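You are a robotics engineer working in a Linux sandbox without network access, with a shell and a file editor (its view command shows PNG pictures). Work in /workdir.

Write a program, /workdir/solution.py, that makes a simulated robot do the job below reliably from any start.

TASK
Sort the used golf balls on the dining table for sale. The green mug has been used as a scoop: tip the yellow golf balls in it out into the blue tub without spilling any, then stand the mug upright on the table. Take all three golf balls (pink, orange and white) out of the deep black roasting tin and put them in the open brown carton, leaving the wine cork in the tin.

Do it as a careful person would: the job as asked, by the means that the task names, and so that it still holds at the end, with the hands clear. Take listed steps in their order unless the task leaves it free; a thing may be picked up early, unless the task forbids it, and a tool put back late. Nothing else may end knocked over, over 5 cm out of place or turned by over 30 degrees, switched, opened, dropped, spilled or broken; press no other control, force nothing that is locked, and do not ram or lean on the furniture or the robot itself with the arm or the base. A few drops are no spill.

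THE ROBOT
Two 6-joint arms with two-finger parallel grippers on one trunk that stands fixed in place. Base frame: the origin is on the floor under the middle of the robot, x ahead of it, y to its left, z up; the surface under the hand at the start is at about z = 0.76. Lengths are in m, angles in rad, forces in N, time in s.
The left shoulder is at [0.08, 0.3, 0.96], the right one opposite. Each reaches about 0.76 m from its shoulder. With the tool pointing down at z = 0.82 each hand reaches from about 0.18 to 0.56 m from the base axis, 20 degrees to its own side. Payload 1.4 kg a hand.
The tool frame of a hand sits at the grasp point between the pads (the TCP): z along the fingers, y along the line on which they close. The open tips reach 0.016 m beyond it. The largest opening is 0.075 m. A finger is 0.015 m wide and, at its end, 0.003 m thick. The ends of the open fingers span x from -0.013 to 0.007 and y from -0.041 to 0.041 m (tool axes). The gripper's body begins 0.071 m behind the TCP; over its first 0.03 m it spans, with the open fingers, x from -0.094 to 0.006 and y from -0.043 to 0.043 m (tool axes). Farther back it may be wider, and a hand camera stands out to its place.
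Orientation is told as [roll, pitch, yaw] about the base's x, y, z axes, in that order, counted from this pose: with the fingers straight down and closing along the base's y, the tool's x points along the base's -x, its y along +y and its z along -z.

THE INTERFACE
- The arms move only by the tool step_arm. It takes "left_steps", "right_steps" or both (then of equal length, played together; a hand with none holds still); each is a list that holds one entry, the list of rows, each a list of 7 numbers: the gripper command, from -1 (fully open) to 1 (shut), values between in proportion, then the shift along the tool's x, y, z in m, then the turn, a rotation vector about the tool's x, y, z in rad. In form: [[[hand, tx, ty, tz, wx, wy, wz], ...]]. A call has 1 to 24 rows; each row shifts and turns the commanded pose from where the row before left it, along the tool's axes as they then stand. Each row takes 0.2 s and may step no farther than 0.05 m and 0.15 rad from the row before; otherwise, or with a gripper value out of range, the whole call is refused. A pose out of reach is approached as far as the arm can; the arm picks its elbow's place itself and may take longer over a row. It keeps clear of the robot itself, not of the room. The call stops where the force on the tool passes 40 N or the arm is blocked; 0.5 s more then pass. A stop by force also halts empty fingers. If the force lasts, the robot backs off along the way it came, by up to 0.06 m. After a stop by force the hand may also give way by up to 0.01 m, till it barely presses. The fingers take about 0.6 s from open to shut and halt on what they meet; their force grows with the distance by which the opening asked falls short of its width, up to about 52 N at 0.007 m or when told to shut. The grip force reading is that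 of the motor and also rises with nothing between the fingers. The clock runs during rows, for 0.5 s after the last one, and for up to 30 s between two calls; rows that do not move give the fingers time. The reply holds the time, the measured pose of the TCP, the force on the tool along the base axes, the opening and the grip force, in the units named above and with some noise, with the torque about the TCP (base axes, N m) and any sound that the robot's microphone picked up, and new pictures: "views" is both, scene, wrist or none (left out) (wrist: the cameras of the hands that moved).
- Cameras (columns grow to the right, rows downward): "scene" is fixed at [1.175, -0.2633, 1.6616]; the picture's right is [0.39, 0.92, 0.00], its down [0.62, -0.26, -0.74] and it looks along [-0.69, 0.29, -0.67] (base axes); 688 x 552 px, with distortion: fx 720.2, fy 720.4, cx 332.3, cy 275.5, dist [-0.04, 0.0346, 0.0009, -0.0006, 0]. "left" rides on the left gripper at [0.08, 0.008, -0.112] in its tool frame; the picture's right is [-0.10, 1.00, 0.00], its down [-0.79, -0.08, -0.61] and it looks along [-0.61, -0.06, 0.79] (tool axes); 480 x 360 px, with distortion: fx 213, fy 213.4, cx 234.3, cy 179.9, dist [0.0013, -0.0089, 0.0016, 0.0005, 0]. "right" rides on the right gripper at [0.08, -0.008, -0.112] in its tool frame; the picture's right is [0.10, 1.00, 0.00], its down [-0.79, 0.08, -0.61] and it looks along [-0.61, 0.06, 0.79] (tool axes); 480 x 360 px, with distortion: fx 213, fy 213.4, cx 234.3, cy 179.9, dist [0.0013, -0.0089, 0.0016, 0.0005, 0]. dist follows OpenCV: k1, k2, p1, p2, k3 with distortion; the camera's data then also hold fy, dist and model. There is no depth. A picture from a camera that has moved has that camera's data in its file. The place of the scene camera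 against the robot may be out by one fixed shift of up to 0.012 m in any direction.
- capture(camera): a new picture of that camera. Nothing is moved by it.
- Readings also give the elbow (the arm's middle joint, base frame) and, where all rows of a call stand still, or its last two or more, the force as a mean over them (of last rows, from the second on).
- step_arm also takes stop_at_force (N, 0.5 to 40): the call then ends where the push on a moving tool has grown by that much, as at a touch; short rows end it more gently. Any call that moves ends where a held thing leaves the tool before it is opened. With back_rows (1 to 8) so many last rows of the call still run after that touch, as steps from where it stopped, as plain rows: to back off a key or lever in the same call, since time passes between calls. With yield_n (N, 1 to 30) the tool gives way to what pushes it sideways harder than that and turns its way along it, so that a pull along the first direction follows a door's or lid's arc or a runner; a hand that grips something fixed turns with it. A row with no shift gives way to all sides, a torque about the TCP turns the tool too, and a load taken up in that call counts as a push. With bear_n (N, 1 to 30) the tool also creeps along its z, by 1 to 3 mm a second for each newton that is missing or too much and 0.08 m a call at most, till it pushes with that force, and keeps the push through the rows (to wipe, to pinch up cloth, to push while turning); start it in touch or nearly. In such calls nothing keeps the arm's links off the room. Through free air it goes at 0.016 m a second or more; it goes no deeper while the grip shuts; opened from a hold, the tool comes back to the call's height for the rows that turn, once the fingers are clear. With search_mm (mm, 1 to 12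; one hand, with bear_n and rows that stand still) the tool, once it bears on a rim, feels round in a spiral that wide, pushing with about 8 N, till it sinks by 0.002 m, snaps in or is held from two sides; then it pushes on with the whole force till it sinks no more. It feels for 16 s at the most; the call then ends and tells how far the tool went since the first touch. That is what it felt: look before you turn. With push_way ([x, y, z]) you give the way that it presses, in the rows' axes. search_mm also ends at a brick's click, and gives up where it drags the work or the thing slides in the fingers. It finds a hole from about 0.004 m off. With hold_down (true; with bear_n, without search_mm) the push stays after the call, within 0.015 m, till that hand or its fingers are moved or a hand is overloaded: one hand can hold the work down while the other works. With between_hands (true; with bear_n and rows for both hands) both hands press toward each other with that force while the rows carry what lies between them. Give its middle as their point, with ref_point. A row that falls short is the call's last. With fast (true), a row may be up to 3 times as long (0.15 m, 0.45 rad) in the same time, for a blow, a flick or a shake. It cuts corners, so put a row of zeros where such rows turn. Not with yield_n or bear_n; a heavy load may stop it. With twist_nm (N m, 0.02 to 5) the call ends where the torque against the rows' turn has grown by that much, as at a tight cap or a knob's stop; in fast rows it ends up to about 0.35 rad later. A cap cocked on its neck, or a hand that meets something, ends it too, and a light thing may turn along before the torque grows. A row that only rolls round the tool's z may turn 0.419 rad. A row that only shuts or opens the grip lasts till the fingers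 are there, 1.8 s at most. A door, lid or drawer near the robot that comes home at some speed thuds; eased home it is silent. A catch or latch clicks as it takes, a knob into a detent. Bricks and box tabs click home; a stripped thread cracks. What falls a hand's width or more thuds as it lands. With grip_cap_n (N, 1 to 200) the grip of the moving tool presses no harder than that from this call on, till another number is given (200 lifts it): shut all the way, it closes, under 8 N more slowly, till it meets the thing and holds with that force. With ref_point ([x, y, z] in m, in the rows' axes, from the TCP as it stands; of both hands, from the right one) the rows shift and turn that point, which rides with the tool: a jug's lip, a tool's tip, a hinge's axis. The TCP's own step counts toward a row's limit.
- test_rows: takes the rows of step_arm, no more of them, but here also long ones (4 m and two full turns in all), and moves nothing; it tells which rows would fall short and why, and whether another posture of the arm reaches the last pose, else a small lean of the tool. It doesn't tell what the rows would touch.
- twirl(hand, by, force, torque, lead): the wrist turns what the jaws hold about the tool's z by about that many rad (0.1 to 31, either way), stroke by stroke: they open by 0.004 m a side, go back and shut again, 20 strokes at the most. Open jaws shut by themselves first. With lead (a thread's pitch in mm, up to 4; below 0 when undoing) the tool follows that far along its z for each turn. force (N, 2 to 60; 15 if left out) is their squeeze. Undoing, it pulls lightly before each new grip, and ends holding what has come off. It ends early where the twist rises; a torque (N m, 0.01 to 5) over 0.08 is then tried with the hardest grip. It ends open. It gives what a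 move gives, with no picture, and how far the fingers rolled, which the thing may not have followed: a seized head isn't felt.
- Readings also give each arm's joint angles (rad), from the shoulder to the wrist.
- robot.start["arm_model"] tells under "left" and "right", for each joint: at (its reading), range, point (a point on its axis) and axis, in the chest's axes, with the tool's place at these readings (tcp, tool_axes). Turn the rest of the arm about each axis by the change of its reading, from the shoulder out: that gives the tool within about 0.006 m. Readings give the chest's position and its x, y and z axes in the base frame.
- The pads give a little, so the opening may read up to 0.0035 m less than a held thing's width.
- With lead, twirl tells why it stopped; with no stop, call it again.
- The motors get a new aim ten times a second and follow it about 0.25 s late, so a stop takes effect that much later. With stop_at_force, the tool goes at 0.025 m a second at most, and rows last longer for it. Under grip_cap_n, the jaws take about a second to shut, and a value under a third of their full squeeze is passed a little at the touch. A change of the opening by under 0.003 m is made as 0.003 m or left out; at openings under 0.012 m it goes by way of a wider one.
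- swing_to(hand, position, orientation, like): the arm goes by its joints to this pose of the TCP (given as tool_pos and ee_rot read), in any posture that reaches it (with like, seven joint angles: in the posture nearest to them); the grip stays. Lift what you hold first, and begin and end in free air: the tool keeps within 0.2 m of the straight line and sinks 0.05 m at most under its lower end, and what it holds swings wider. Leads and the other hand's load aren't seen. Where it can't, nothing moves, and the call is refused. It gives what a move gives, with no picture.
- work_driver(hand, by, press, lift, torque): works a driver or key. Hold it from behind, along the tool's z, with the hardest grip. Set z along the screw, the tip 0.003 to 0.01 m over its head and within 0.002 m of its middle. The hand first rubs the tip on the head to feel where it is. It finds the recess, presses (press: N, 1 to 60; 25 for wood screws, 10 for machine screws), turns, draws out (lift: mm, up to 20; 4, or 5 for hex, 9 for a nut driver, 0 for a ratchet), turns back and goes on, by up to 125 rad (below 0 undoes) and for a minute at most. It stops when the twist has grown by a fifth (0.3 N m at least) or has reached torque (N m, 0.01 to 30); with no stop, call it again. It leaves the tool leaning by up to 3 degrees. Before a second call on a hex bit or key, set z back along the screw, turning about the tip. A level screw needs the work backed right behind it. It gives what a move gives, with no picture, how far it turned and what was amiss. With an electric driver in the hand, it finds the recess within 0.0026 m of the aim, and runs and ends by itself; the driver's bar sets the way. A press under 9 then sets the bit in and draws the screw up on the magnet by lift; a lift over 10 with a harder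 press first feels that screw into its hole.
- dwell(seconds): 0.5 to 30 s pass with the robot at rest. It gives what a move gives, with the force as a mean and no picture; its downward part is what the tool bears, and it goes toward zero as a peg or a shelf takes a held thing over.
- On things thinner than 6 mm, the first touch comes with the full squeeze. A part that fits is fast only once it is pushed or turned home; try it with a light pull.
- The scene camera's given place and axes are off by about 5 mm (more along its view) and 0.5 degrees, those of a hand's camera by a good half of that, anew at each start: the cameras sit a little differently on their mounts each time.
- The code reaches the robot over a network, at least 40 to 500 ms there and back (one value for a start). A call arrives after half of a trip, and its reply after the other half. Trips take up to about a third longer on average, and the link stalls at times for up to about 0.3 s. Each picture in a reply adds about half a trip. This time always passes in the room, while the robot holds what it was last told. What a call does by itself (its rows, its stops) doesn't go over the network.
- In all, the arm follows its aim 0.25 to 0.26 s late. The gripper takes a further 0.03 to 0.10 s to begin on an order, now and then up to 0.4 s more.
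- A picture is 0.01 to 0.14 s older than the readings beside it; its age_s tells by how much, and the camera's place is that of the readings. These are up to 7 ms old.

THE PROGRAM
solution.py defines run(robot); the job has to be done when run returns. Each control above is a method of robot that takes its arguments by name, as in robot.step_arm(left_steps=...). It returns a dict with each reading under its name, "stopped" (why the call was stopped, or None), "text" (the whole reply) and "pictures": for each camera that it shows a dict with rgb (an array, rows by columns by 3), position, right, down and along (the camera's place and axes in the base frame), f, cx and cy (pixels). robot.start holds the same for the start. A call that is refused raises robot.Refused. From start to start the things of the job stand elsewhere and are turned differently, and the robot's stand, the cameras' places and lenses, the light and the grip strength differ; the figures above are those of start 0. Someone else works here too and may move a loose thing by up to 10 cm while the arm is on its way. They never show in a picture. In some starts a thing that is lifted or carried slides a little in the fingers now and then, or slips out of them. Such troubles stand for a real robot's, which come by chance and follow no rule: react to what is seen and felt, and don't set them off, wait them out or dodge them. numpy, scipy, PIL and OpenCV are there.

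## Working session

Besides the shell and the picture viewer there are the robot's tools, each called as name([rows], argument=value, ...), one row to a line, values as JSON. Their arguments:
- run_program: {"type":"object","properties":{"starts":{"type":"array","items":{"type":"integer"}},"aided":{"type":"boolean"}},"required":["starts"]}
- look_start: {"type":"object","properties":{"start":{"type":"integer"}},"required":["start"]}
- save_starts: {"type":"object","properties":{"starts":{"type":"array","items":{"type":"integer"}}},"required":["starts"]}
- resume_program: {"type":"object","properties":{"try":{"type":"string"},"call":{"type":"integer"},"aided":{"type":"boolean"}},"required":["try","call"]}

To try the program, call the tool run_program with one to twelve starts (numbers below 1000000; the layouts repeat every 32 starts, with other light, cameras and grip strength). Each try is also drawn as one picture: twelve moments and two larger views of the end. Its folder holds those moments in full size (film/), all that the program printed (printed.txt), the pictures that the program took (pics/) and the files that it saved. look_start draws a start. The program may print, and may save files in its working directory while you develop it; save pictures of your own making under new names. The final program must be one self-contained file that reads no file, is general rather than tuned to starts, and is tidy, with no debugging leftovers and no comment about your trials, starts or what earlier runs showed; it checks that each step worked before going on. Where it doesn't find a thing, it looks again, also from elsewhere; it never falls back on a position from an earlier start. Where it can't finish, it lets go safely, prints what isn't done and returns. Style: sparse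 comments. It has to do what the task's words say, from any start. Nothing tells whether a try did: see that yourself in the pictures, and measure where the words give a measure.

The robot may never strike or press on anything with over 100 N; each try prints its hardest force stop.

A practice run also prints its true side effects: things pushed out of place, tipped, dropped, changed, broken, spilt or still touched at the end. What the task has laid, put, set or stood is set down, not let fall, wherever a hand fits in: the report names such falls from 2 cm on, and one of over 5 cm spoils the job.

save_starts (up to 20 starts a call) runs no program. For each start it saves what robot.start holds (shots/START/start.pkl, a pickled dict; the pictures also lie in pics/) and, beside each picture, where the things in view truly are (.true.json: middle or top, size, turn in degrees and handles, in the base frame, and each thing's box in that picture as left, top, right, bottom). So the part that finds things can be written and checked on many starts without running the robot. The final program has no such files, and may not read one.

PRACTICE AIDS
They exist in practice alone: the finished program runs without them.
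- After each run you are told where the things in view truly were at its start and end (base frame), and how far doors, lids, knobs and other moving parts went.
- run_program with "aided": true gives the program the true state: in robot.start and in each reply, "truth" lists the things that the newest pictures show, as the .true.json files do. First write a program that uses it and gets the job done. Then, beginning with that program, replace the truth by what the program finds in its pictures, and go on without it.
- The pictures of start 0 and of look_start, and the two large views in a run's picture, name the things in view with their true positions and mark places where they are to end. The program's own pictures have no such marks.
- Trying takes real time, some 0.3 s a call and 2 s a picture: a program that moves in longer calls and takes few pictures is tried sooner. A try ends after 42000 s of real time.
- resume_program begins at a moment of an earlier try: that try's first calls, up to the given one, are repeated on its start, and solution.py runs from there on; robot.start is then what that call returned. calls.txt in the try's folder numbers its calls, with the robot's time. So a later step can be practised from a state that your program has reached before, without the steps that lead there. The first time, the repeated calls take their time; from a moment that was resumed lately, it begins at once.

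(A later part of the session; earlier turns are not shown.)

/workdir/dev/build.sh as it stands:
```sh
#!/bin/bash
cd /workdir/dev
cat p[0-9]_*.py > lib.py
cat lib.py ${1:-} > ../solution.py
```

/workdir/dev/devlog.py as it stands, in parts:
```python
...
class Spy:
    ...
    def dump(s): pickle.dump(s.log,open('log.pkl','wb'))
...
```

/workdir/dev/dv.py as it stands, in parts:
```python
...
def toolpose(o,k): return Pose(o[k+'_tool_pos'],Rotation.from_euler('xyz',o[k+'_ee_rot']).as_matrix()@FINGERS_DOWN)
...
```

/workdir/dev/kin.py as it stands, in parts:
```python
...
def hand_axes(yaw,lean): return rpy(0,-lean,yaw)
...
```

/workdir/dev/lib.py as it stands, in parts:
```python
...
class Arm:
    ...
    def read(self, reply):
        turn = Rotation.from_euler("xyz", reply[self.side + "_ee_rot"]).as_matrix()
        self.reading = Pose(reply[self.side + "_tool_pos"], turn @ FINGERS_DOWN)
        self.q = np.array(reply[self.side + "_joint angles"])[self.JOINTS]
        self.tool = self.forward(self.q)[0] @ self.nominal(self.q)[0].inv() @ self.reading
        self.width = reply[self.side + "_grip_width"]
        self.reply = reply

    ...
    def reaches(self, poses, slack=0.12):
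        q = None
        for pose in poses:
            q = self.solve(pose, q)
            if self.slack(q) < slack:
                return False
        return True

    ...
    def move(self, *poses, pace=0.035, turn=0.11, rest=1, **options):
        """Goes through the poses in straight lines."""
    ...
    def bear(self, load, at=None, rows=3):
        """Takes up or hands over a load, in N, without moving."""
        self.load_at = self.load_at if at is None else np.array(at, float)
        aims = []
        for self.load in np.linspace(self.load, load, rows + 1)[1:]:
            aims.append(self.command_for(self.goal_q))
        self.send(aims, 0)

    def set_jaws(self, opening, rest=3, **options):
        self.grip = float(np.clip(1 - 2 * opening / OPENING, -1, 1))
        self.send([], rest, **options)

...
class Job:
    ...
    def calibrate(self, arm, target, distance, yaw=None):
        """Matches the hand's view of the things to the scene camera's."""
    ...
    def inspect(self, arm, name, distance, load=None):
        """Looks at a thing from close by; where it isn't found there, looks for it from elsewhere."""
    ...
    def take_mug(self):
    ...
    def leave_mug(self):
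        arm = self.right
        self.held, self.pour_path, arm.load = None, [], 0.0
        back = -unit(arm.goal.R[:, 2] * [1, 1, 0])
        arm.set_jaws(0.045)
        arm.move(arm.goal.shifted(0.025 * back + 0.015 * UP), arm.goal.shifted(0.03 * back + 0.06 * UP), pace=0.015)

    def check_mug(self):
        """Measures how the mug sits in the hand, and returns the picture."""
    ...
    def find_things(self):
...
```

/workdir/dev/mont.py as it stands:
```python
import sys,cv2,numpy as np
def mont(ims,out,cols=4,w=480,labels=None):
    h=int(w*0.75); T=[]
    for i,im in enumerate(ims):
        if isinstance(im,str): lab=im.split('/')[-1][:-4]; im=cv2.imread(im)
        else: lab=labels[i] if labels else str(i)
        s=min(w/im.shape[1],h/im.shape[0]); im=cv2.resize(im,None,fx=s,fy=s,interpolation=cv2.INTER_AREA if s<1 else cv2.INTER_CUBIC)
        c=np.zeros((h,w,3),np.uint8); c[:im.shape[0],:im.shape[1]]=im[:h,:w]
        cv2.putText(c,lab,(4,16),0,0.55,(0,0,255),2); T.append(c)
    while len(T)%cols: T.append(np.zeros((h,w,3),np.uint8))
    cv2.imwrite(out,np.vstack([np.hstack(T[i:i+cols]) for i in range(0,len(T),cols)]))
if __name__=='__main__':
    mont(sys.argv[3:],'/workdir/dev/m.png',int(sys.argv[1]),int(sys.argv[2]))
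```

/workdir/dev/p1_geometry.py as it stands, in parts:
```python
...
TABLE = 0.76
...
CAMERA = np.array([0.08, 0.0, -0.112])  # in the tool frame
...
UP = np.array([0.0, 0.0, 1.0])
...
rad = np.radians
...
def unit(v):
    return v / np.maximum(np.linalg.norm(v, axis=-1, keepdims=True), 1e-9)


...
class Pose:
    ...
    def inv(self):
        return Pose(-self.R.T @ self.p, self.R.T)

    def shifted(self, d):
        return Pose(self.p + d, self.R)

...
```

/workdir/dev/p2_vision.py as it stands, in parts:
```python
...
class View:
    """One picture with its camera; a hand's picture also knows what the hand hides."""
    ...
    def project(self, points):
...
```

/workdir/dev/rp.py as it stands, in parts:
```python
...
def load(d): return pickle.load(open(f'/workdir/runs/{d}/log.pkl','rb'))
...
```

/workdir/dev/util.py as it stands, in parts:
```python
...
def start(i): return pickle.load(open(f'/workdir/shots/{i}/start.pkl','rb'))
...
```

View /workdir/dev/m.png

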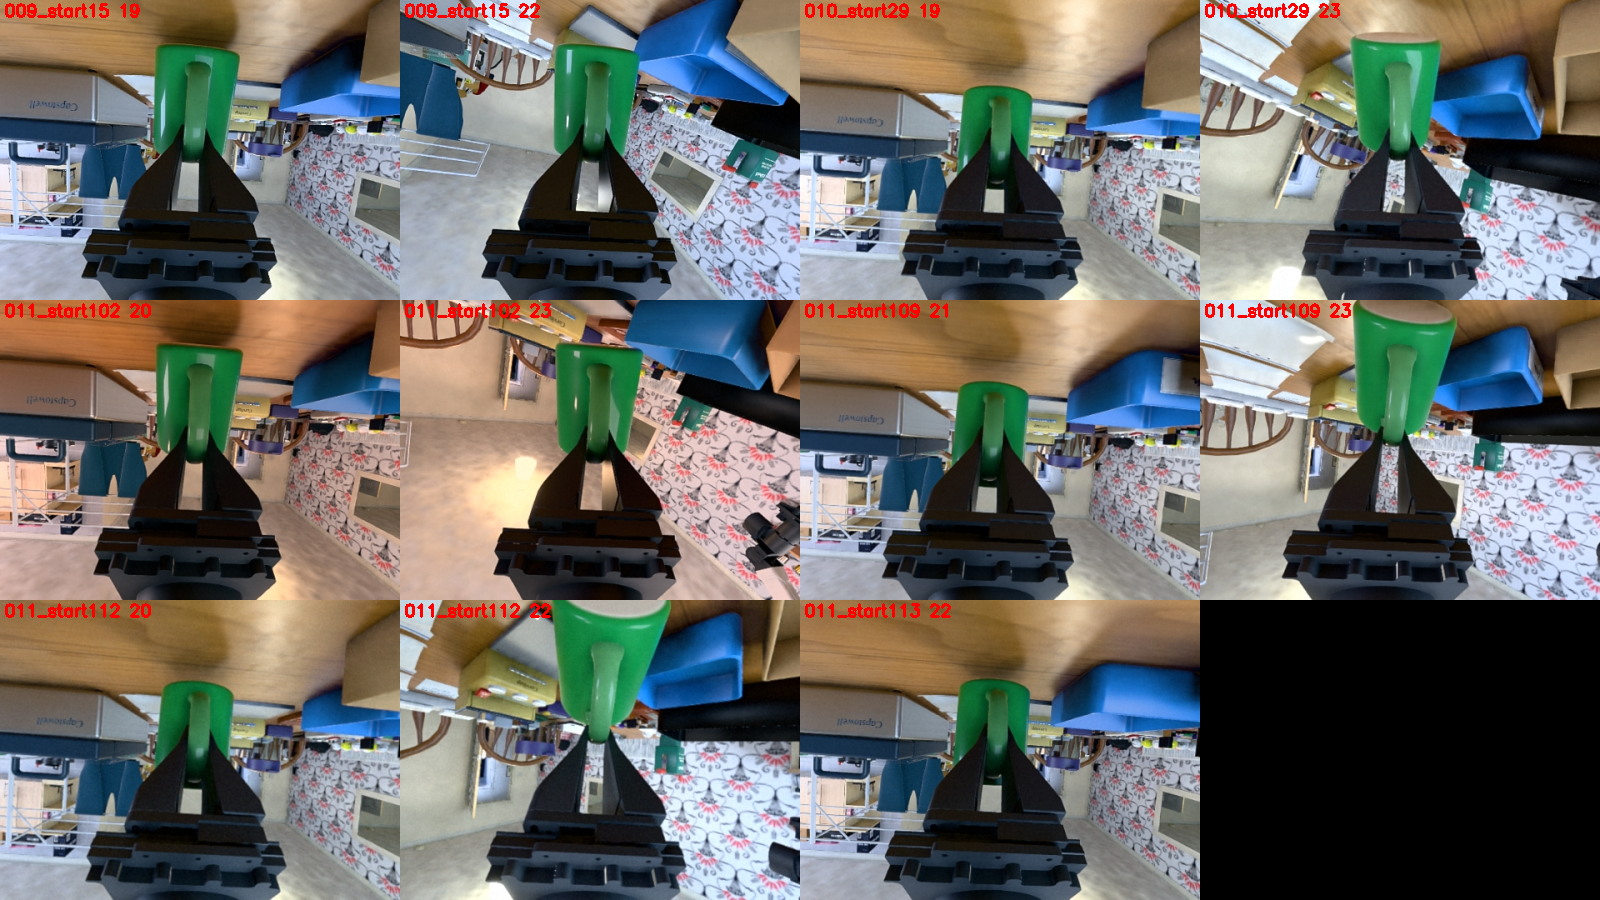

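```bash
cd /workdir/dev; python3 tm.py 011_start97 011_start110 010_start12; cat > x_margin.py <<'EOF'
def run(robot):
    for cap in (45,40,35,30,25,20,16,13,10,8,6):
        o=robot.step_arm(right_steps=[[[1,0,0,0,0,0,0]]*6],grip_cap_n=cap,views='wrist')
        m=[t for t in o['truth'] if t['name']=='mug']
        print(cap,o['right_grip_width'],o['right_grip_force'],m and (m[0]['centre'],m[0]['tilt'],m[0]['foot_top_z']),o['stopped'])
        if o['stopped'] or (m and m[0]['tilt']>12): break
EOF
cp x_margin.py ../solution.py
```

```text
## 011_start97 19 rw 12.4 | 22 mug 553 -342 840 174 1 | 26 mug 573 -297 869 -154 17 | 29 mug 571 -266 878 -162 46 | 31 mug 585 -272 866 -165 58 | 39 mug 579 -313 869 -153 2 | 39 tub 581 -168 782 -95 0 | 42 mug 537 -342 827 173 3 | 49 mug 538 -341 807 174 0 | 65 lw 41.2 | 83 lw 40.7 | 92 carton 450 -126 782 -91 0 | 99 lw 41.4 | 110 carton 446 -128 782 -90 0
## 011_start110 17 rw 12.9 | 20 mug 498 -308 835 176 1 | 24 mug 519 -256 876 -161 16 | 27 mug 520 -233 874 -167 47 | 29 mug 515 -231 870 -169 58 | 36 mug 535 -280 876 -162 4 | 36 tub 531 -135 782 -93 0 | 39 mug 495 -311 825 175 3 | 46 mug 487 -310 807 175 0 | 60 lw 41.4 | 81 lw 41.2 | 102 lw 41.4
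## 010_start12 19 rw 12.2 | 22 mug 540 -277 836 173 1 | 26 mug 561 -234 869 -156 16 | 29 mug 562 -202 876 -163 47 | 31 mug 578 -208 865 -165 57 | 39 mug 568 -249 865 -154 2 | 39 tub 573 -106 782 -96 0 | 42 mug 527 -279 826 172 3 | 49 mug 528 -276 807 173 0 | 64 lw 41.3 | 84 lw 41.0 | 110 lw 41.3
```

resume_program(try="011_start110", call=20, aided=true)

```text
start 110: the program ran to its end; ended at 44 s after 8 calls; force stops 0; side effects: mug is still touched; picture: runs/012_start110/film.png
truly, at the start (base frame, m): mug middle [0.496, -0.308, 0.807], turned 176.0 degrees; clean-ball tub middle [0.531, -0.14, 0.782], turned -94.0 degrees; muddy golf ball middle [0.518, -0.297, 0.788], turned -81.0 degrees; golf ball middle [0.51, -0.322, 0.822], turned 17.0 degrees; dining table top [0.486, -0.057, 0.76], turned -94.0 degrees; muddy golf ball middle [0.43, 0.147, 0.785], turned -94.0 degrees; sale carton middle [0.393, -0.11, 0.782], turned 87.0 degrees; muddy golf ball middle [0.57, 0.138, 0.785], turned -94.0 degrees; muddy golf ball middle [0.5, 0.143, 0.785], turned -94.0 degrees; roasting tin middle [0.497, 0.143, 0.797], turned -94.0 degrees; monoxide detector test button middle [0.676, 0.217, 0.797], slid to -0.0 (shut 0.0, open 0.003); wine cork middle [0.605, 0.07, 0.786], turned -94.0 degrees; monoxide detector middle [0.71, 0.244, 0.777], turned -94.0 degrees; vacuum sealer start button middle [0.627, -0.658, 0.882], slid to -0.0 (shut 0.0, open 0.003); muddy golf ball middle [0.7, 0.386, 0.784], turned -9.0 degrees; vacuum sealer stop button middle [0.623, -0.718, 0.882], slid to -0.0 (shut 0.0, open 0.003)
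truly, at the end (base frame, m): mug middle [0.494, -0.308, 0.825], turned 175.0 degrees; clean-ball tub middle [0.531, -0.14, 0.782], turned -94.0 degrees; muddy golf ball middle [0.507, -0.298, 0.797], turned -57.0 degrees; golf ball middle [0.529, -0.317, 0.829], turned -151.0 degrees; dining table top [0.486, -0.057, 0.76], turned -94.0 degrees; muddy golf ball middle [0.43, 0.147, 0.785], turned -94.0 degrees; sale carton middle [0.393, -0.11, 0.782], turned 87.0 degrees; muddy golf ball middle [0.57, 0.138, 0.785], turned -94.0 degrees; muddy golf ball middle [0.5, 0.143, 0.785], turned -94.0 degrees; food pouch middle [0.684, -0.381, 0.767]; label printer balls button middle [0.75, -0.246, 0.812], slid to -0.0 (shut 0.0, open 0.003); twenty pence coin middle [0.669, -0.099, 0.765], turned 130.0 degrees; label printer wine button middle [0.752, -0.21, 0.812], slid to -0.0 (shut 0.0, open 0.003); label printer freezer button middle [0.755, -0.175, 0.812], slid to -0.0 (shut 0.0, open 0.003); twenty pence coin middle [0.699, -0.101, 0.765], turned 130.0 degrees; label printer power switch middle [0.782, -0.257, 0.814], turned to -9.0 degrees (shut -9.0, open 9.0)
truly, parts that move: monoxide detector test button slides from 0 (shut) to 3 (open) mm: -0 at the start, -0 to -0 on the way, -0 at the end; vacuum sealer start button slides from 0 (shut) to 3 (open) mm: -0 at the start, -0 to -0 on the way, -0 at the end; vacuum sealer stop button slides from 0 (shut) to 3 (open) mm: -0 at the start, -0 to -0 on the way, -0 at the end; label printer freezer button slides from 0 (shut) to 3 (open) mm: -0 at the start, -0 to -0 on the way, -0 at the end; label printer balls button slides from 0 (shut) to 3 (open) mm: -0 at the start, -0 to -0 on the way, -0 at the end;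 label printer wine button slides from 0 (shut) to 3 (open) mm: -0 at the start, -0 to -0 on the way, -0 at the end; label printer power switch turns from -9 (shut) to 9 (open) degrees: -9 at the start, -9 to -9 on the way, -9 at the end
45 0.0129 58.0 ([0.498, -0.308, 0.835], 1, [0.787, 0.883]) None
40 0.0132 36.0 ([0.498, -0.309, 0.835], 1, [0.787, 0.883]) None
35 0.0132 35.6 ([0.498, -0.309, 0.835], 1, [0.787, 0.883]) None
30 0.0132 29.1 ([0.498, -0.308, 0.835], 1, [0.787, 0.883]) None
25 0.0132 29.4 ([0.498, -0.308, 0.835], 1, [0.787, 0.883]) None
20 0.0134 18.6 ([0.498, -0.308, 0.832], 3, [0.781, 0.882]) None
16 0.0134 18.7 ([0.498, -0.308, 0.831], 4, [0.779, 0.882]) None
13 0.0134 12.5 ([0.494, -0.308, 0.825], 28, [0.756, 0.894]) None
```

```bash
cd /workdir/dev; cat > x_finger.py <<'EOF'

import pickle
def run(robot):
    L,R=Arm(robot,'left'),Arm(robot,'right'); out=[]
    R.set_jaws(0.0,0)
    R.move(Pose([0.42,-0.05,0.98],hand_axes(0.3,rad(50))))
    t=R.goal@[-0.015,0,-0.01]
    for yaw,lean,d in ((-1.27,70,0.2),(-1.27,55,0.2)):
        Rm=hand_axes(yaw,rad(lean)); pose=Pose(t-Rm@(CAMERA+d*unit(np.array([-0.3,0,1]))),Rm)
        print(L.reaches([pose],0.02))
        try:
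            L.move(L.goal.shifted(0.1*UP) if not out else L.goal,pose,rest=3)
        except Trouble as e: print(e); continue
        out.append((robot.capture(camera='left')['pictures']['left'],L.reply))
    R.set_jaws(0.013,3)
    for yaw,lean in ((1.2,20),(1.7,10),(-0.8,0),(-1.2,0)):
        try: R.move(Pose(R.goal.p,hand_axes(yaw,rad(lean))),rest=3)
        except Trouble as e: print(e); continue
        out.append((robot.capture(camera='left')['pictures']['left'],R.reply))
    out.append((robot.capture(camera='right')['pictures']['right'],R.reply))
    pickle.dump(out,open('f.pkl','wb'))
EOF
./build.sh x_finger.py
```

```text
(no output)
```

run_program(starts=[110], aided=true)

```text
start 110: the program ran to its end; ended at 26 s after 16 calls; force stops 0; side effects: none; picture: runs/013_start110/film.png
truly, at the start (base frame, m): mug middle [0.496, -0.308, 0.807], turned 176.0 degrees; clean-ball tub middle [0.531, -0.14, 0.782], turned -94.0 degrees; muddy golf ball middle [0.518, -0.297, 0.788], turned -81.0 degrees; golf ball middle [0.51, -0.322, 0.822], turned 17.0 degrees; dining table top [0.486, -0.057, 0.76], turned -94.0 degrees; muddy golf ball middle [0.43, 0.147, 0.785], turned -94.0 degrees; sale carton middle [0.393, -0.11, 0.782], turned 87.0 degrees; muddy golf ball middle [0.57, 0.138, 0.785], turned -94.0 degrees; muddy golf ball middle [0.5, 0.143, 0.785], turned -94.0 degrees; roasting tin middle [0.497, 0.143, 0.797], turned -94.0 degrees; monoxide detector test button middle [0.676, 0.217, 0.797], slid to -0.0 (shut 0.0, open 0.003); wine cork middle [0.605, 0.07, 0.786], turned -94.0 degrees; monoxide detector middle [0.71, 0.244, 0.777], turned -94.0 degrees; vacuum sealer start button middle [0.627, -0.658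, 0.882], slid to -0.0 (shut 0.0, open 0.003); muddy golf ball middle [0.7, 0.386, 0.784], turned -9.0 degrees; vacuum sealer stop button middle [0.623, -0.718, 0.882], slid to -0.0 (shut 0.0, open 0.003)
truly, at the end (base frame, m): mug middle [0.496, -0.308, 0.807], turned 176.0 degrees; clean-ball tub middle [0.531, -0.14, 0.782], turned -94.0 degrees; muddy golf ball middle [0.518, -0.297, 0.788], turned -81.0 degrees; golf ball middle [0.51, -0.322, 0.822], turned 17.0 degrees; dining table top [0.486, -0.057, 0.76], turned -94.0 degrees; muddy golf ball middle [0.43, 0.147, 0.785], turned -94.0 degrees; sale carton middle [0.393, -0.11, 0.782], turned 87.0 degrees; muddy golf ball middle [0.57, 0.138, 0.785], turned -94.0 degrees; muddy golf ball middle [0.5, 0.143, 0.785], turned -94.0 degrees; roasting tin middle [0.497, 0.143, 0.797], turned -94.0 degrees; wine cork middle [0.605, 0.07, 0.786], turned -94.0 degrees; twenty pence coin middle [0.669, -0.099, 0.765], turned 130.0 degrees; ten pence coin middle [0.671, -0.069, 0.765], turned 148.0 degrees; one penny coin middle [0.673, -0.04, 0.765], turned 88.0 degrees; pound coin middle [0.675, -0.01, 0.765], turned -152.0 degrees; pound coin middle [0.701, -0.071, 0.765], turned 19.0 degrees
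truly, parts that move: monoxide detector test button slides from 0 (shut) to 3 (open) mm: -0 at the start, -0 to -0 on the way, -0 at the end; vacuum sealer start button slides from 0 (shut) to 3 (open) mm: -0 at the start, -0 to -0 on the way, -0 at the end; vacuum sealer stop button slides from 0 (shut) to 3 (open) mm: -0 at the start, -0 to -0 on the way, -0 at the end
True
True
```

```bash
cd /workdir/dev; python3 - <<'EOF'
from dv import *
out=pickle.load(open('/workdir/runs/013_start110/f.pkl','rb'))
mont([p['rgb'][:,:,::-1][0:270,60:420] for p,_ in out[:3]+out[4:]],'m.png',3,560)
EOF
```

```text
(no output)
```

View /workdir/dev/m.png

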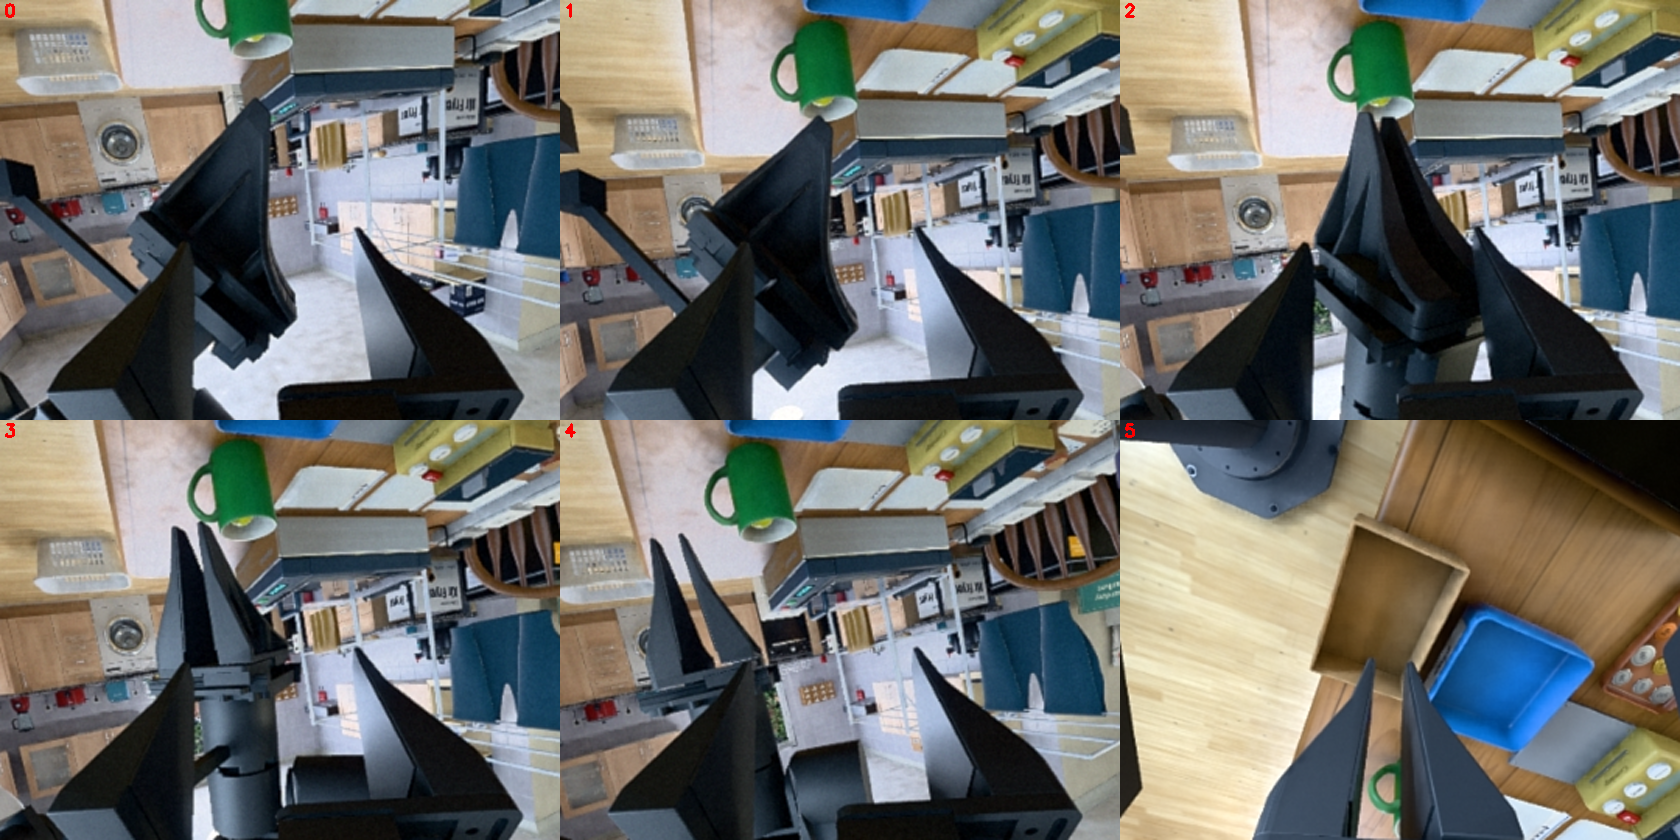

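```bash
cd /workdir/dev; python3 - <<'EOF'
from dv import *
out=pickle.load(open('/workdir/runs/013_start110/f.pkl','rb')); ims=[]
for p,o in out[:2]:
    v=View(p); T=toolpose(o,'right')
    x,z=np.meshgrid(np.arange(-120,40,.2)/1e3,np.arange(-90,40,.2)/1e3)
    uv=v.project(T@np.stack([x,0*x+0.002,z],-1)).astype('float32')
    im=cv2.remap(p['rgb'][:,:,::-1],uv[...,0],uv[...,1],cv2.INTER_CUBIC); im=(255*(im/255.)**.6).astype('uint8')
    for k in range(-120,40,10): cv2.line(im,((k+120)*5,0),((k+120)*5,650),(0,0,255) if k==0 else (0,200,0),1); cv2.putText(im,str(k),((k+120)*5,640),0,.4,(0,0,255))
    for k in range(-90,40,10): cv2.line(im,(0,(k+90)*5),(800,(k+90)*5),(0,0,255) if k==0 else (0,200,0),1); cv2.putText(im,str(k),(770,(k+90)*5),0,.4,(0,0,255))
    ims.append(im)
cv2.imwrite('m.png',np.hstack(ims))
EOF
```

```text
(no output)
```

View /workdir/dev/m.png

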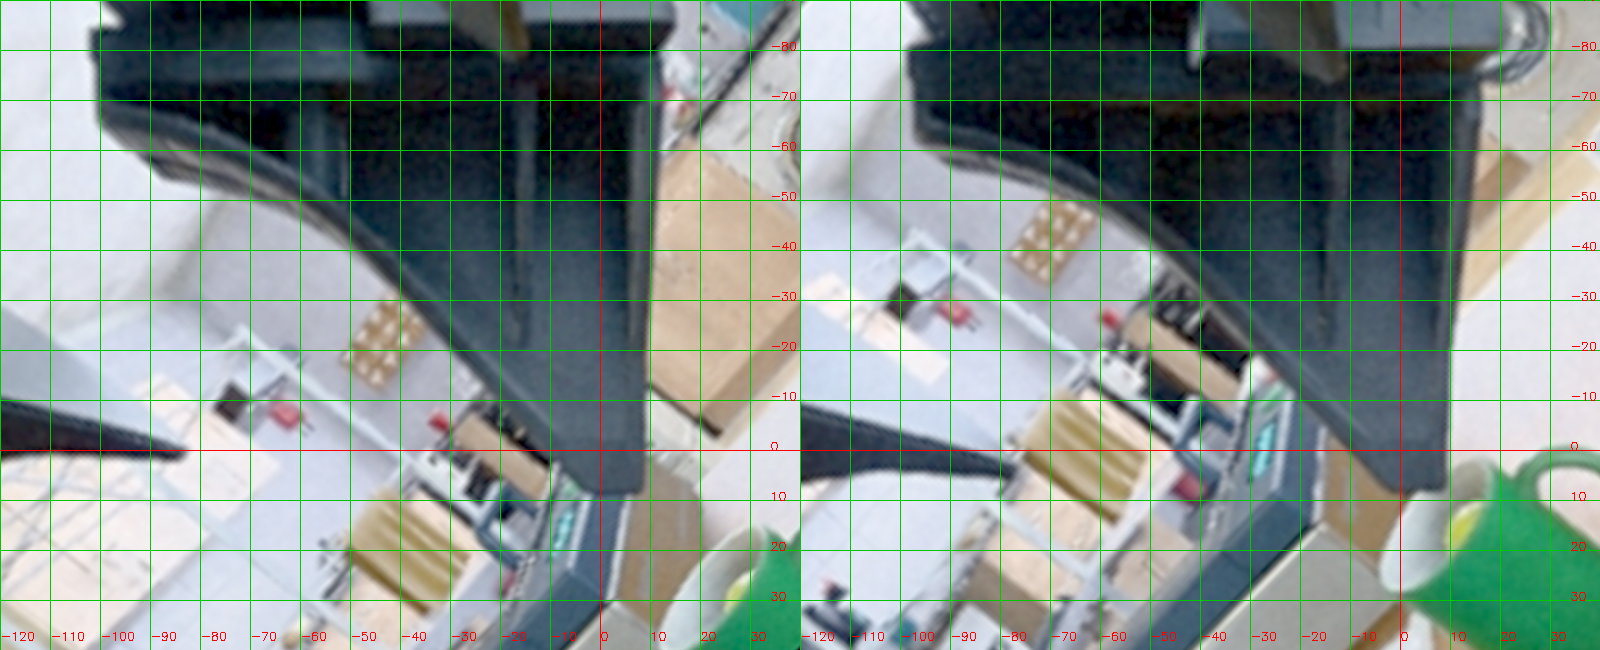

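```bash
cd /workdir/dev; cat > x_grips.py <<'EOF'

def run(robot):
    global plan_handle_grip
    job=Job(robot); arm=job.right
    job.find_things()
    job.calibrate(arm, np.array([0.52, -0.1, TABLE]), 0.42, 0.1)
    job.calibrate(arm, job.places["tub"].p + 0.04 * UP, 0.28)
    y=[t for t in robot.start['truth'] if t['name']=='mug'][0]['centre'][1]
    trials=[(55,.056),(55,.046),(55,.038),(62,.042)] if y<-.33 else [(45,.056),(45,.047),(45,.039),(40,.047)] if y<-.26 else [(50,.056),(50,.046),(50,.039),(50,.032)]
    for lean,z in trials:
        x=0.0384+0.016*np.sin(rad(lean))+0.004*np.cos(rad(lean))-0.001
        plan_handle_grip=lambda *a: Pose([x,0,z],hand_axes(np.pi,rad(lean)))
        try:
            job.inspect(arm,'mug',0.26); job.take_mug()
            arm.move(arm.goal.shifted(-0.008*UP),pace=0.005)
            job.check_mug(); g=job.held.inv(); out=[]
            for cap in (200,30,20,14,10,7,5,3):
                o=robot.step_arm(right_steps=[[[1,0,0,0,0,0,0]]*(4 if cap<200 else 1)],grip_cap_n=cap,views='wrist')
                m=[t for t in o['truth'] if t['name']=='mug'][0]
                out.append('%.0fN w%.1f t%d z%d'%(o['right_grip_force'],o['right_grip_width']*1e3,m['tilt'],m['centre'][2]*1e3))
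                if o['stopped'] or m['foot_top_z'][0]<0.762: break
            print(lean,z,'seen',(g.p*1e3).round(0),'%.0f'%np.degrees(np.arctan2(-g.R[0,2],-g.R[2,2])),' | '.join(out))
            arm.read(o)
            if o['stopped']: arm.aim=arm.reading
            arm.bear(0.0); arm.move(arm.goal.shifted(-0.015*UP),pace=0.005); job.leave_mug()
        except Trouble as e:
            print(lean,z,e); job.leave_mug()
EOF
./build.sh x_grips.py
```

```text
(no output)
```

run_program(starts=[97,12,114], aided=true)

```text
start 97: the program ran to its end; ended at 155 s after 99 calls; force stops 0; side effects: none; picture: runs/014_start97/film.png
truly, at the start (base frame, m): mug middle [0.541, -0.341, 0.807], turned 174.0 degrees; clean-ball tub middle [0.58, -0.174, 0.782], turned -96.0 degrees; muddy golf ball middle [0.563, -0.331, 0.788], turned -82.0 degrees; golf ball middle [0.554, -0.355, 0.822], turned 15.0 degrees; dining table top [0.538, -0.089, 0.76], turned -96.0 degrees; muddy golf ball middle [0.489, 0.117, 0.785], turned -96.0 degrees; sale carton middle [0.449, -0.13, 0.782], turned -90.0 degrees; muddy golf ball middle [0.628, 0.103, 0.785], turned -96.0 degrees; muddy golf ball middle [0.558, 0.11, 0.785], turned -96.0 degrees; roasting tin middle [0.555, 0.11, 0.797], turned -96.0 degrees; monoxide detector test button middle [0.736, 0.178, 0.797], slid to -0.0 (shut 0.0, open 0.003); vacuum sealer start button middle [0.662, -0.694, 0.882], slid to -0.0 (shut 0.0, open 0.003); wine cork middle [0.661, 0.034, 0.786], turned -96.0 degrees; muddy golf ball middle [0.765, 0.346, 0.784], turned -10.0 degrees; monoxide detector middle [0.771, 0.204, 0.777], turned -96.0 degrees; vacuum sealer stop button middle [0.656, -0.754, 0.882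], slid to -0.0 (shut 0.0, open 0.003)
truly, at the end (base frame, m): mug middle [0.577, -0.34, 0.807], turned -179.0 degrees; clean-ball tub middle [0.58, -0.174, 0.782], turned -96.0 degrees; muddy golf ball middle [0.604, -0.331, 0.788], turned -36.0 degrees; golf ball middle [0.584, -0.347, 0.823], turned 33.0 degrees; dining table top [0.538, -0.089, 0.76], turned -96.0 degrees; muddy golf ball middle [0.489, 0.117, 0.785], turned -96.0 degrees; sale carton middle [0.449, -0.13, 0.782], turned -90.0 degrees; muddy golf ball middle [0.628, 0.103, 0.785], turned -96.0 degrees; muddy golf ball middle [0.558, 0.11, 0.785], turned -96.0 degrees; food pouch middle [0.727, -0.42, 0.767]; label printer balls button middle [0.796, -0.287, 0.812], slid to -0.0 (shut 0.0, open 0.003); label printer wine button middle [0.8, -0.251, 0.812], slid to -0.0 (shut 0.0, open 0.003); twenty pence coin middle [0.72, -0.137, 0.765], turned 129.0 degrees; label printer freezer button middle [0.803, -0.215, 0.812], slid to -0.0 (shut 0.0, open 0.003); label printer power switch middle [0.828, -0.298, 0.814], turned to -9.0 degrees (shut -9.0, open 9.0); twenty pence coin middle [0.75, -0.14, 0.765], turned 129.0 degrees
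truly, parts that move: monoxide detector test button slides from 0 (shut) to 3 (open) mm: -0 at the start, -0 to -0 on the way, -0 at the end; vacuum sealer start button slides from 0 (shut) to 3 (open) mm: -0 at the start, -0 to -0 on the way, -0 at the end; vacuum sealer stop button slides from 0 (shut) to 3 (open) mm: -0 at the start, -0 to -0 on the way, -0 at the end; label printer balls button slides from 0 (shut) to 3 (open) mm: -0 at the start, -0 to -0 on the way, -0 at the end; label printer wine button slides from 0 (shut) to 3 (open) mm: -0 at the start, -0 to -0 on the way, -0 at the end; label printer power switch turns from -9 (shut) to 9 (open) degrees: -9 at the start, -9 to -9 on the way, -9 at the end; label printer freezer button slides from 0 (shut) to 3 (open) mm: -0 at the start, -0 to -0 on the way, -0 at the end
55 0.056 seen [65.  2. 52.] 54 51N w12.2 t1 z840 | 33N w12.4 t1 z838 | 21N w12.6 t1 z837 | 16N w12.9 t8 z833 | 11N w12.9 t8 z833 | 11N w12.9 t8 z833 | 6N w12.9 t8 z833 | 6N w12.9 t8 z833
55 0.046 seen [63.  1. 44.] 52 51N w12.2 t2 z837 | 32N w12.4 t20 z821
55 0.038 seen [63.  0. 41.] 69 51N w12.6 t22 z823
62 0.042 seen [60.  1. 42.] 60 51N w12.2 t1 z828 | 32N w12.4 t14 z818

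start 12: the program ran to its end; ended at 85 s after 68 calls; force stops 0; side effects: none; picture: runs/014_start12/film.png
truly, at the start (base frame, m): mug middle [0.53, -0.277, 0.807], turned 173.0 degrees; clean-ball tub middle [0.573, -0.111, 0.782], turned -97.0 degrees; muddy golf ball middle [0.553, -0.267, 0.788], turned -83.0 degrees; golf ball middle [0.544, -0.291, 0.822], turned 14.0 degrees; dining table top [0.532, -0.025, 0.76], turned -97.0 degrees; muddy golf ball middle [0.485, 0.181, 0.785], turned -97.0 degrees; sale carton middle [0.441, -0.091, 0.782], turned -99.0 degrees; muddy golf ball middle [0.624, 0.165, 0.785], turned -97.0 degrees; muddy golf ball middle [0.555, 0.173, 0.785], turned -97.0 degrees; roasting tin middle [0.552, 0.174, 0.797], turned -97.0 degrees; wine cork middle [0.657, 0.096, 0.786], turned -97.0 degrees; food pouch middle [0.715, -0.358, 0.767]; monoxide detector test button middle [0.734, 0.239, 0.797], slid to -0.0 (shut 0.0, open 0.003); monoxide detector middle [0.769, 0.264, 0.777], turned -97.0 degrees; muddy golf ball middle [0.766, 0.407, 0.784], turned -11.0 degrees; label printer balls button middle [0.787, -0.227, 0.812], slid to -0.0 (shut 0.0, open 0.003)
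truly, at the end (base frame, m): mug middle [0.542, -0.273, 0.807], turned 170.0 degrees; clean-ball tub middle [0.573, -0.111, 0.782], turned -97.0 degrees; muddy golf ball middle [0.565, -0.264, 0.788], turned -86.0 degrees; golf ball middle [0.555, -0.288, 0.822], turned 11.0 degrees; dining table top [0.532, -0.025, 0.76], turned -97.0 degrees; muddy golf ball middle [0.485, 0.181, 0.785], turned -97.0 degrees; sale carton middle [0.441, -0.091, 0.782], turned -99.0 degrees; muddy golf ball middle [0.624, 0.165, 0.785], turned -97.0 degrees; muddy golf ball middle [0.555, 0.173, 0.785], turned -97.0 degrees; food pouch middle [0.715, -0.358, 0.767]; label printer balls button middle [0.787, -0.227, 0.812], slid to -0.0 (shut 0.0, open 0.003); twenty pence coin middle [0.712, -0.076, 0.765], turned 128.0 degrees; label printer wine button middle [0.791, -0.191, 0.812], slid to -0.0 (shut 0.0, open 0.003); ten pence coin middle [0.716, -0.046, 0.765], turned 145.0 degrees; twenty pence coin middle [0.742, -0.079, 0.765], turned 128.0 degrees; label printer freezer button middle [0.795, -0.155, 0.812], slid to -0.0 (shut 0.0, open 0.003)
truly, parts that move: monoxide detector test button slides from 0 (shut) to 3 (open) mm: -0 at the start, -0 to -0 on the way, -0 at the end; label printer balls button slides from 0 (shut) to 3 (open) mm: -0 at the start, -0 to -0 on the way, -0 at the end; label printer wine button slides from 0 (shut) to 3 (open) mm: -0 at the start, -0 to -0 on the way, -0 at the end; vacuum sealer start button slides from 0 (shut) to 3 (open) mm: -0 at the start, -0 to -0 on the way, -0 at the end; label printer power switch turns from -9 (shut) to 9 (open) degrees: -9 at the start, -9 to -9 on the way, -9 at the end; label printer freezer button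 slides from 0 (shut) to 3 (open) mm: -0 at the start, -0 to -0 on the way, -0 at the end
45 0.056 the handle is not between the fingers
45 0.047 the handle is not between the fingers
45 0.039 the handle is not between the fingers
40 0.047 the handle is not between the fingers

start 114: the program ran to its end; ended at 171 s after 96 calls; force stops 0; side effects: mug tipped; picture: runs/014_start114/film.png
truly, at the start (base frame, m): mug middle [0.529, -0.225, 0.807], turned 177.0 degrees; clean-ball tub middle [0.574, -0.033, 0.782], turned 83.0 degrees; golf ball middle [0.543, -0.239, 0.822], turned 17.0 degrees; dining table top [0.516, 0.026, 0.76], turned -93.0 degrees; muddy golf ball middle [0.457, 0.23, 0.785], turned -93.0 degrees; sale carton middle [0.437, -0.049, 0.782], turned -93.0 degrees; muddy golf ball middle [0.597, 0.222, 0.785], turned -93.0 degrees; muddy golf ball middle [0.527, 0.226, 0.785], turned -93.0 degrees; roasting tin middle [0.524, 0.226, 0.797], turned -93.0 degrees; wine cork middle [0.633, 0.155, 0.786], turned -93.0 degrees; monoxide detector test button middle [0.702, 0.302, 0.797], slid to -0.0 (shut 0.0, open 0.003); food pouch middle [0.718, -0.295, 0.767]; monoxide detector middle [0.736, 0.33, 0.777], turned -93.0 degrees; battery tester middle [0.72, 0.184, 0.777], turned -93.0 degrees; vacuum sealer start button middle [0.665, -0.573, 0.882], slid to -0.0 (shut 0.0, open 0.003); monoxide detector battery flap middle [0.763, 0.328, 0.798], turned to -0.0 degrees (shut 0.0, open 120.0)
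truly, at the end (base frame, m): mug middle [0.613, -0.245, 0.816], turned -111.0 degrees; clean-ball tub middle [0.574, -0.033, 0.782], turned 83.0 degrees; golf ball middle [0.672, -0.249, 0.784], turned -87.0 degrees; dining table top [0.516, 0.026, 0.76], turned -93.0 degrees; muddy golf ball middle [0.457, 0.23, 0.785], turned -93.0 degrees; sale carton middle [0.437, -0.049, 0.782], turned -93.0 degrees; muddy golf ball middle [0.597, 0.222, 0.785], turned -93.0 degrees; muddy golf ball middle [0.527, 0.226, 0.785], turned -93.0 degrees; food pouch middle [0.72, -0.297, 0.775]; label printer balls button middle [0.782, -0.16, 0.812], slid to -0.0 (shut 0.0, open 0.003); twenty pence coin middle [0.699, -0.013, 0.765], turned 131.0 degrees; label printer wine button middle [0.784, -0.124, 0.812], slid to -0.0 (shut 0.0, open 0.003); roasting tin middle [0.524, 0.226, 0.797], turned -93.0 degrees; ten pence coin middle [0.701, 0.016, 0.765], turned 149.0 degrees; twenty pence coin middle [0.729, -0.015, 0.765], turned 131.0 degrees; label printer freezer button middle [0.786, -0.088, 0.812], slid to -0.0 (shut 0.0, open 0.003)
truly, parts that move: monoxide detector test button slides from 0 (shut) to 3 (open) mm: -0 at the start, -0 to -0 on the way, -0 at the end; vacuum sealer start button slides from 0 (shut) to 3 (open) mm: -0 at the start, -0 to -0 on the way, -0 at the end; monoxide detector battery flap turns from 0 (shut) to 120 (open) degrees: -0 at the start, -0 to -0 on the way, -0 at the end; label printer balls button slides from 0 (shut) to 3 (open) mm: -0 at the start, -0 to -0 on the way, -0 at the end; vacuum sealer stop button slides from 0 (shut) to 3 (open) mm: -0 at the start, -0 to -0 on the way, -0 at the end; label printer wine button slides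 from 0 (shut) to 3 (open) mm: -0 at the start, -0 to -0 on the way, -0 at the end; label printer power switch turns from -9 (shut) to 9 (open) degrees: -9 at the start, -9 to -9 on the way, -9 at the end; label printer freezer button slides from 0 (shut) to 3 (open) mm: -0 at the start, -0 to -0 on the way, -0 at the end
50 0.056 seen [64. -0. 58.] 51 55N w12.9 t1 z824 | 28N w12.9 t1 z824 | 23N w13.2 t1 z823 | 17N w13.2 t1 z823 | 12N w13.2 t15 z819
50 0.046 seen [59. -1. 49.] 49 55N w12.2 t0 z825 | 28N w12.5 t1 z824 | 23N w12.5 t1 z824 | 17N w12.5 t1 z823 | 11N w12.5 t12 z817
50 0.039 seen [53. -0. 44.] 66 55N w12.9 t17 z820
50 0.032 seen [60. -1. 23.] 108 55N w14.5 t55 z829
```

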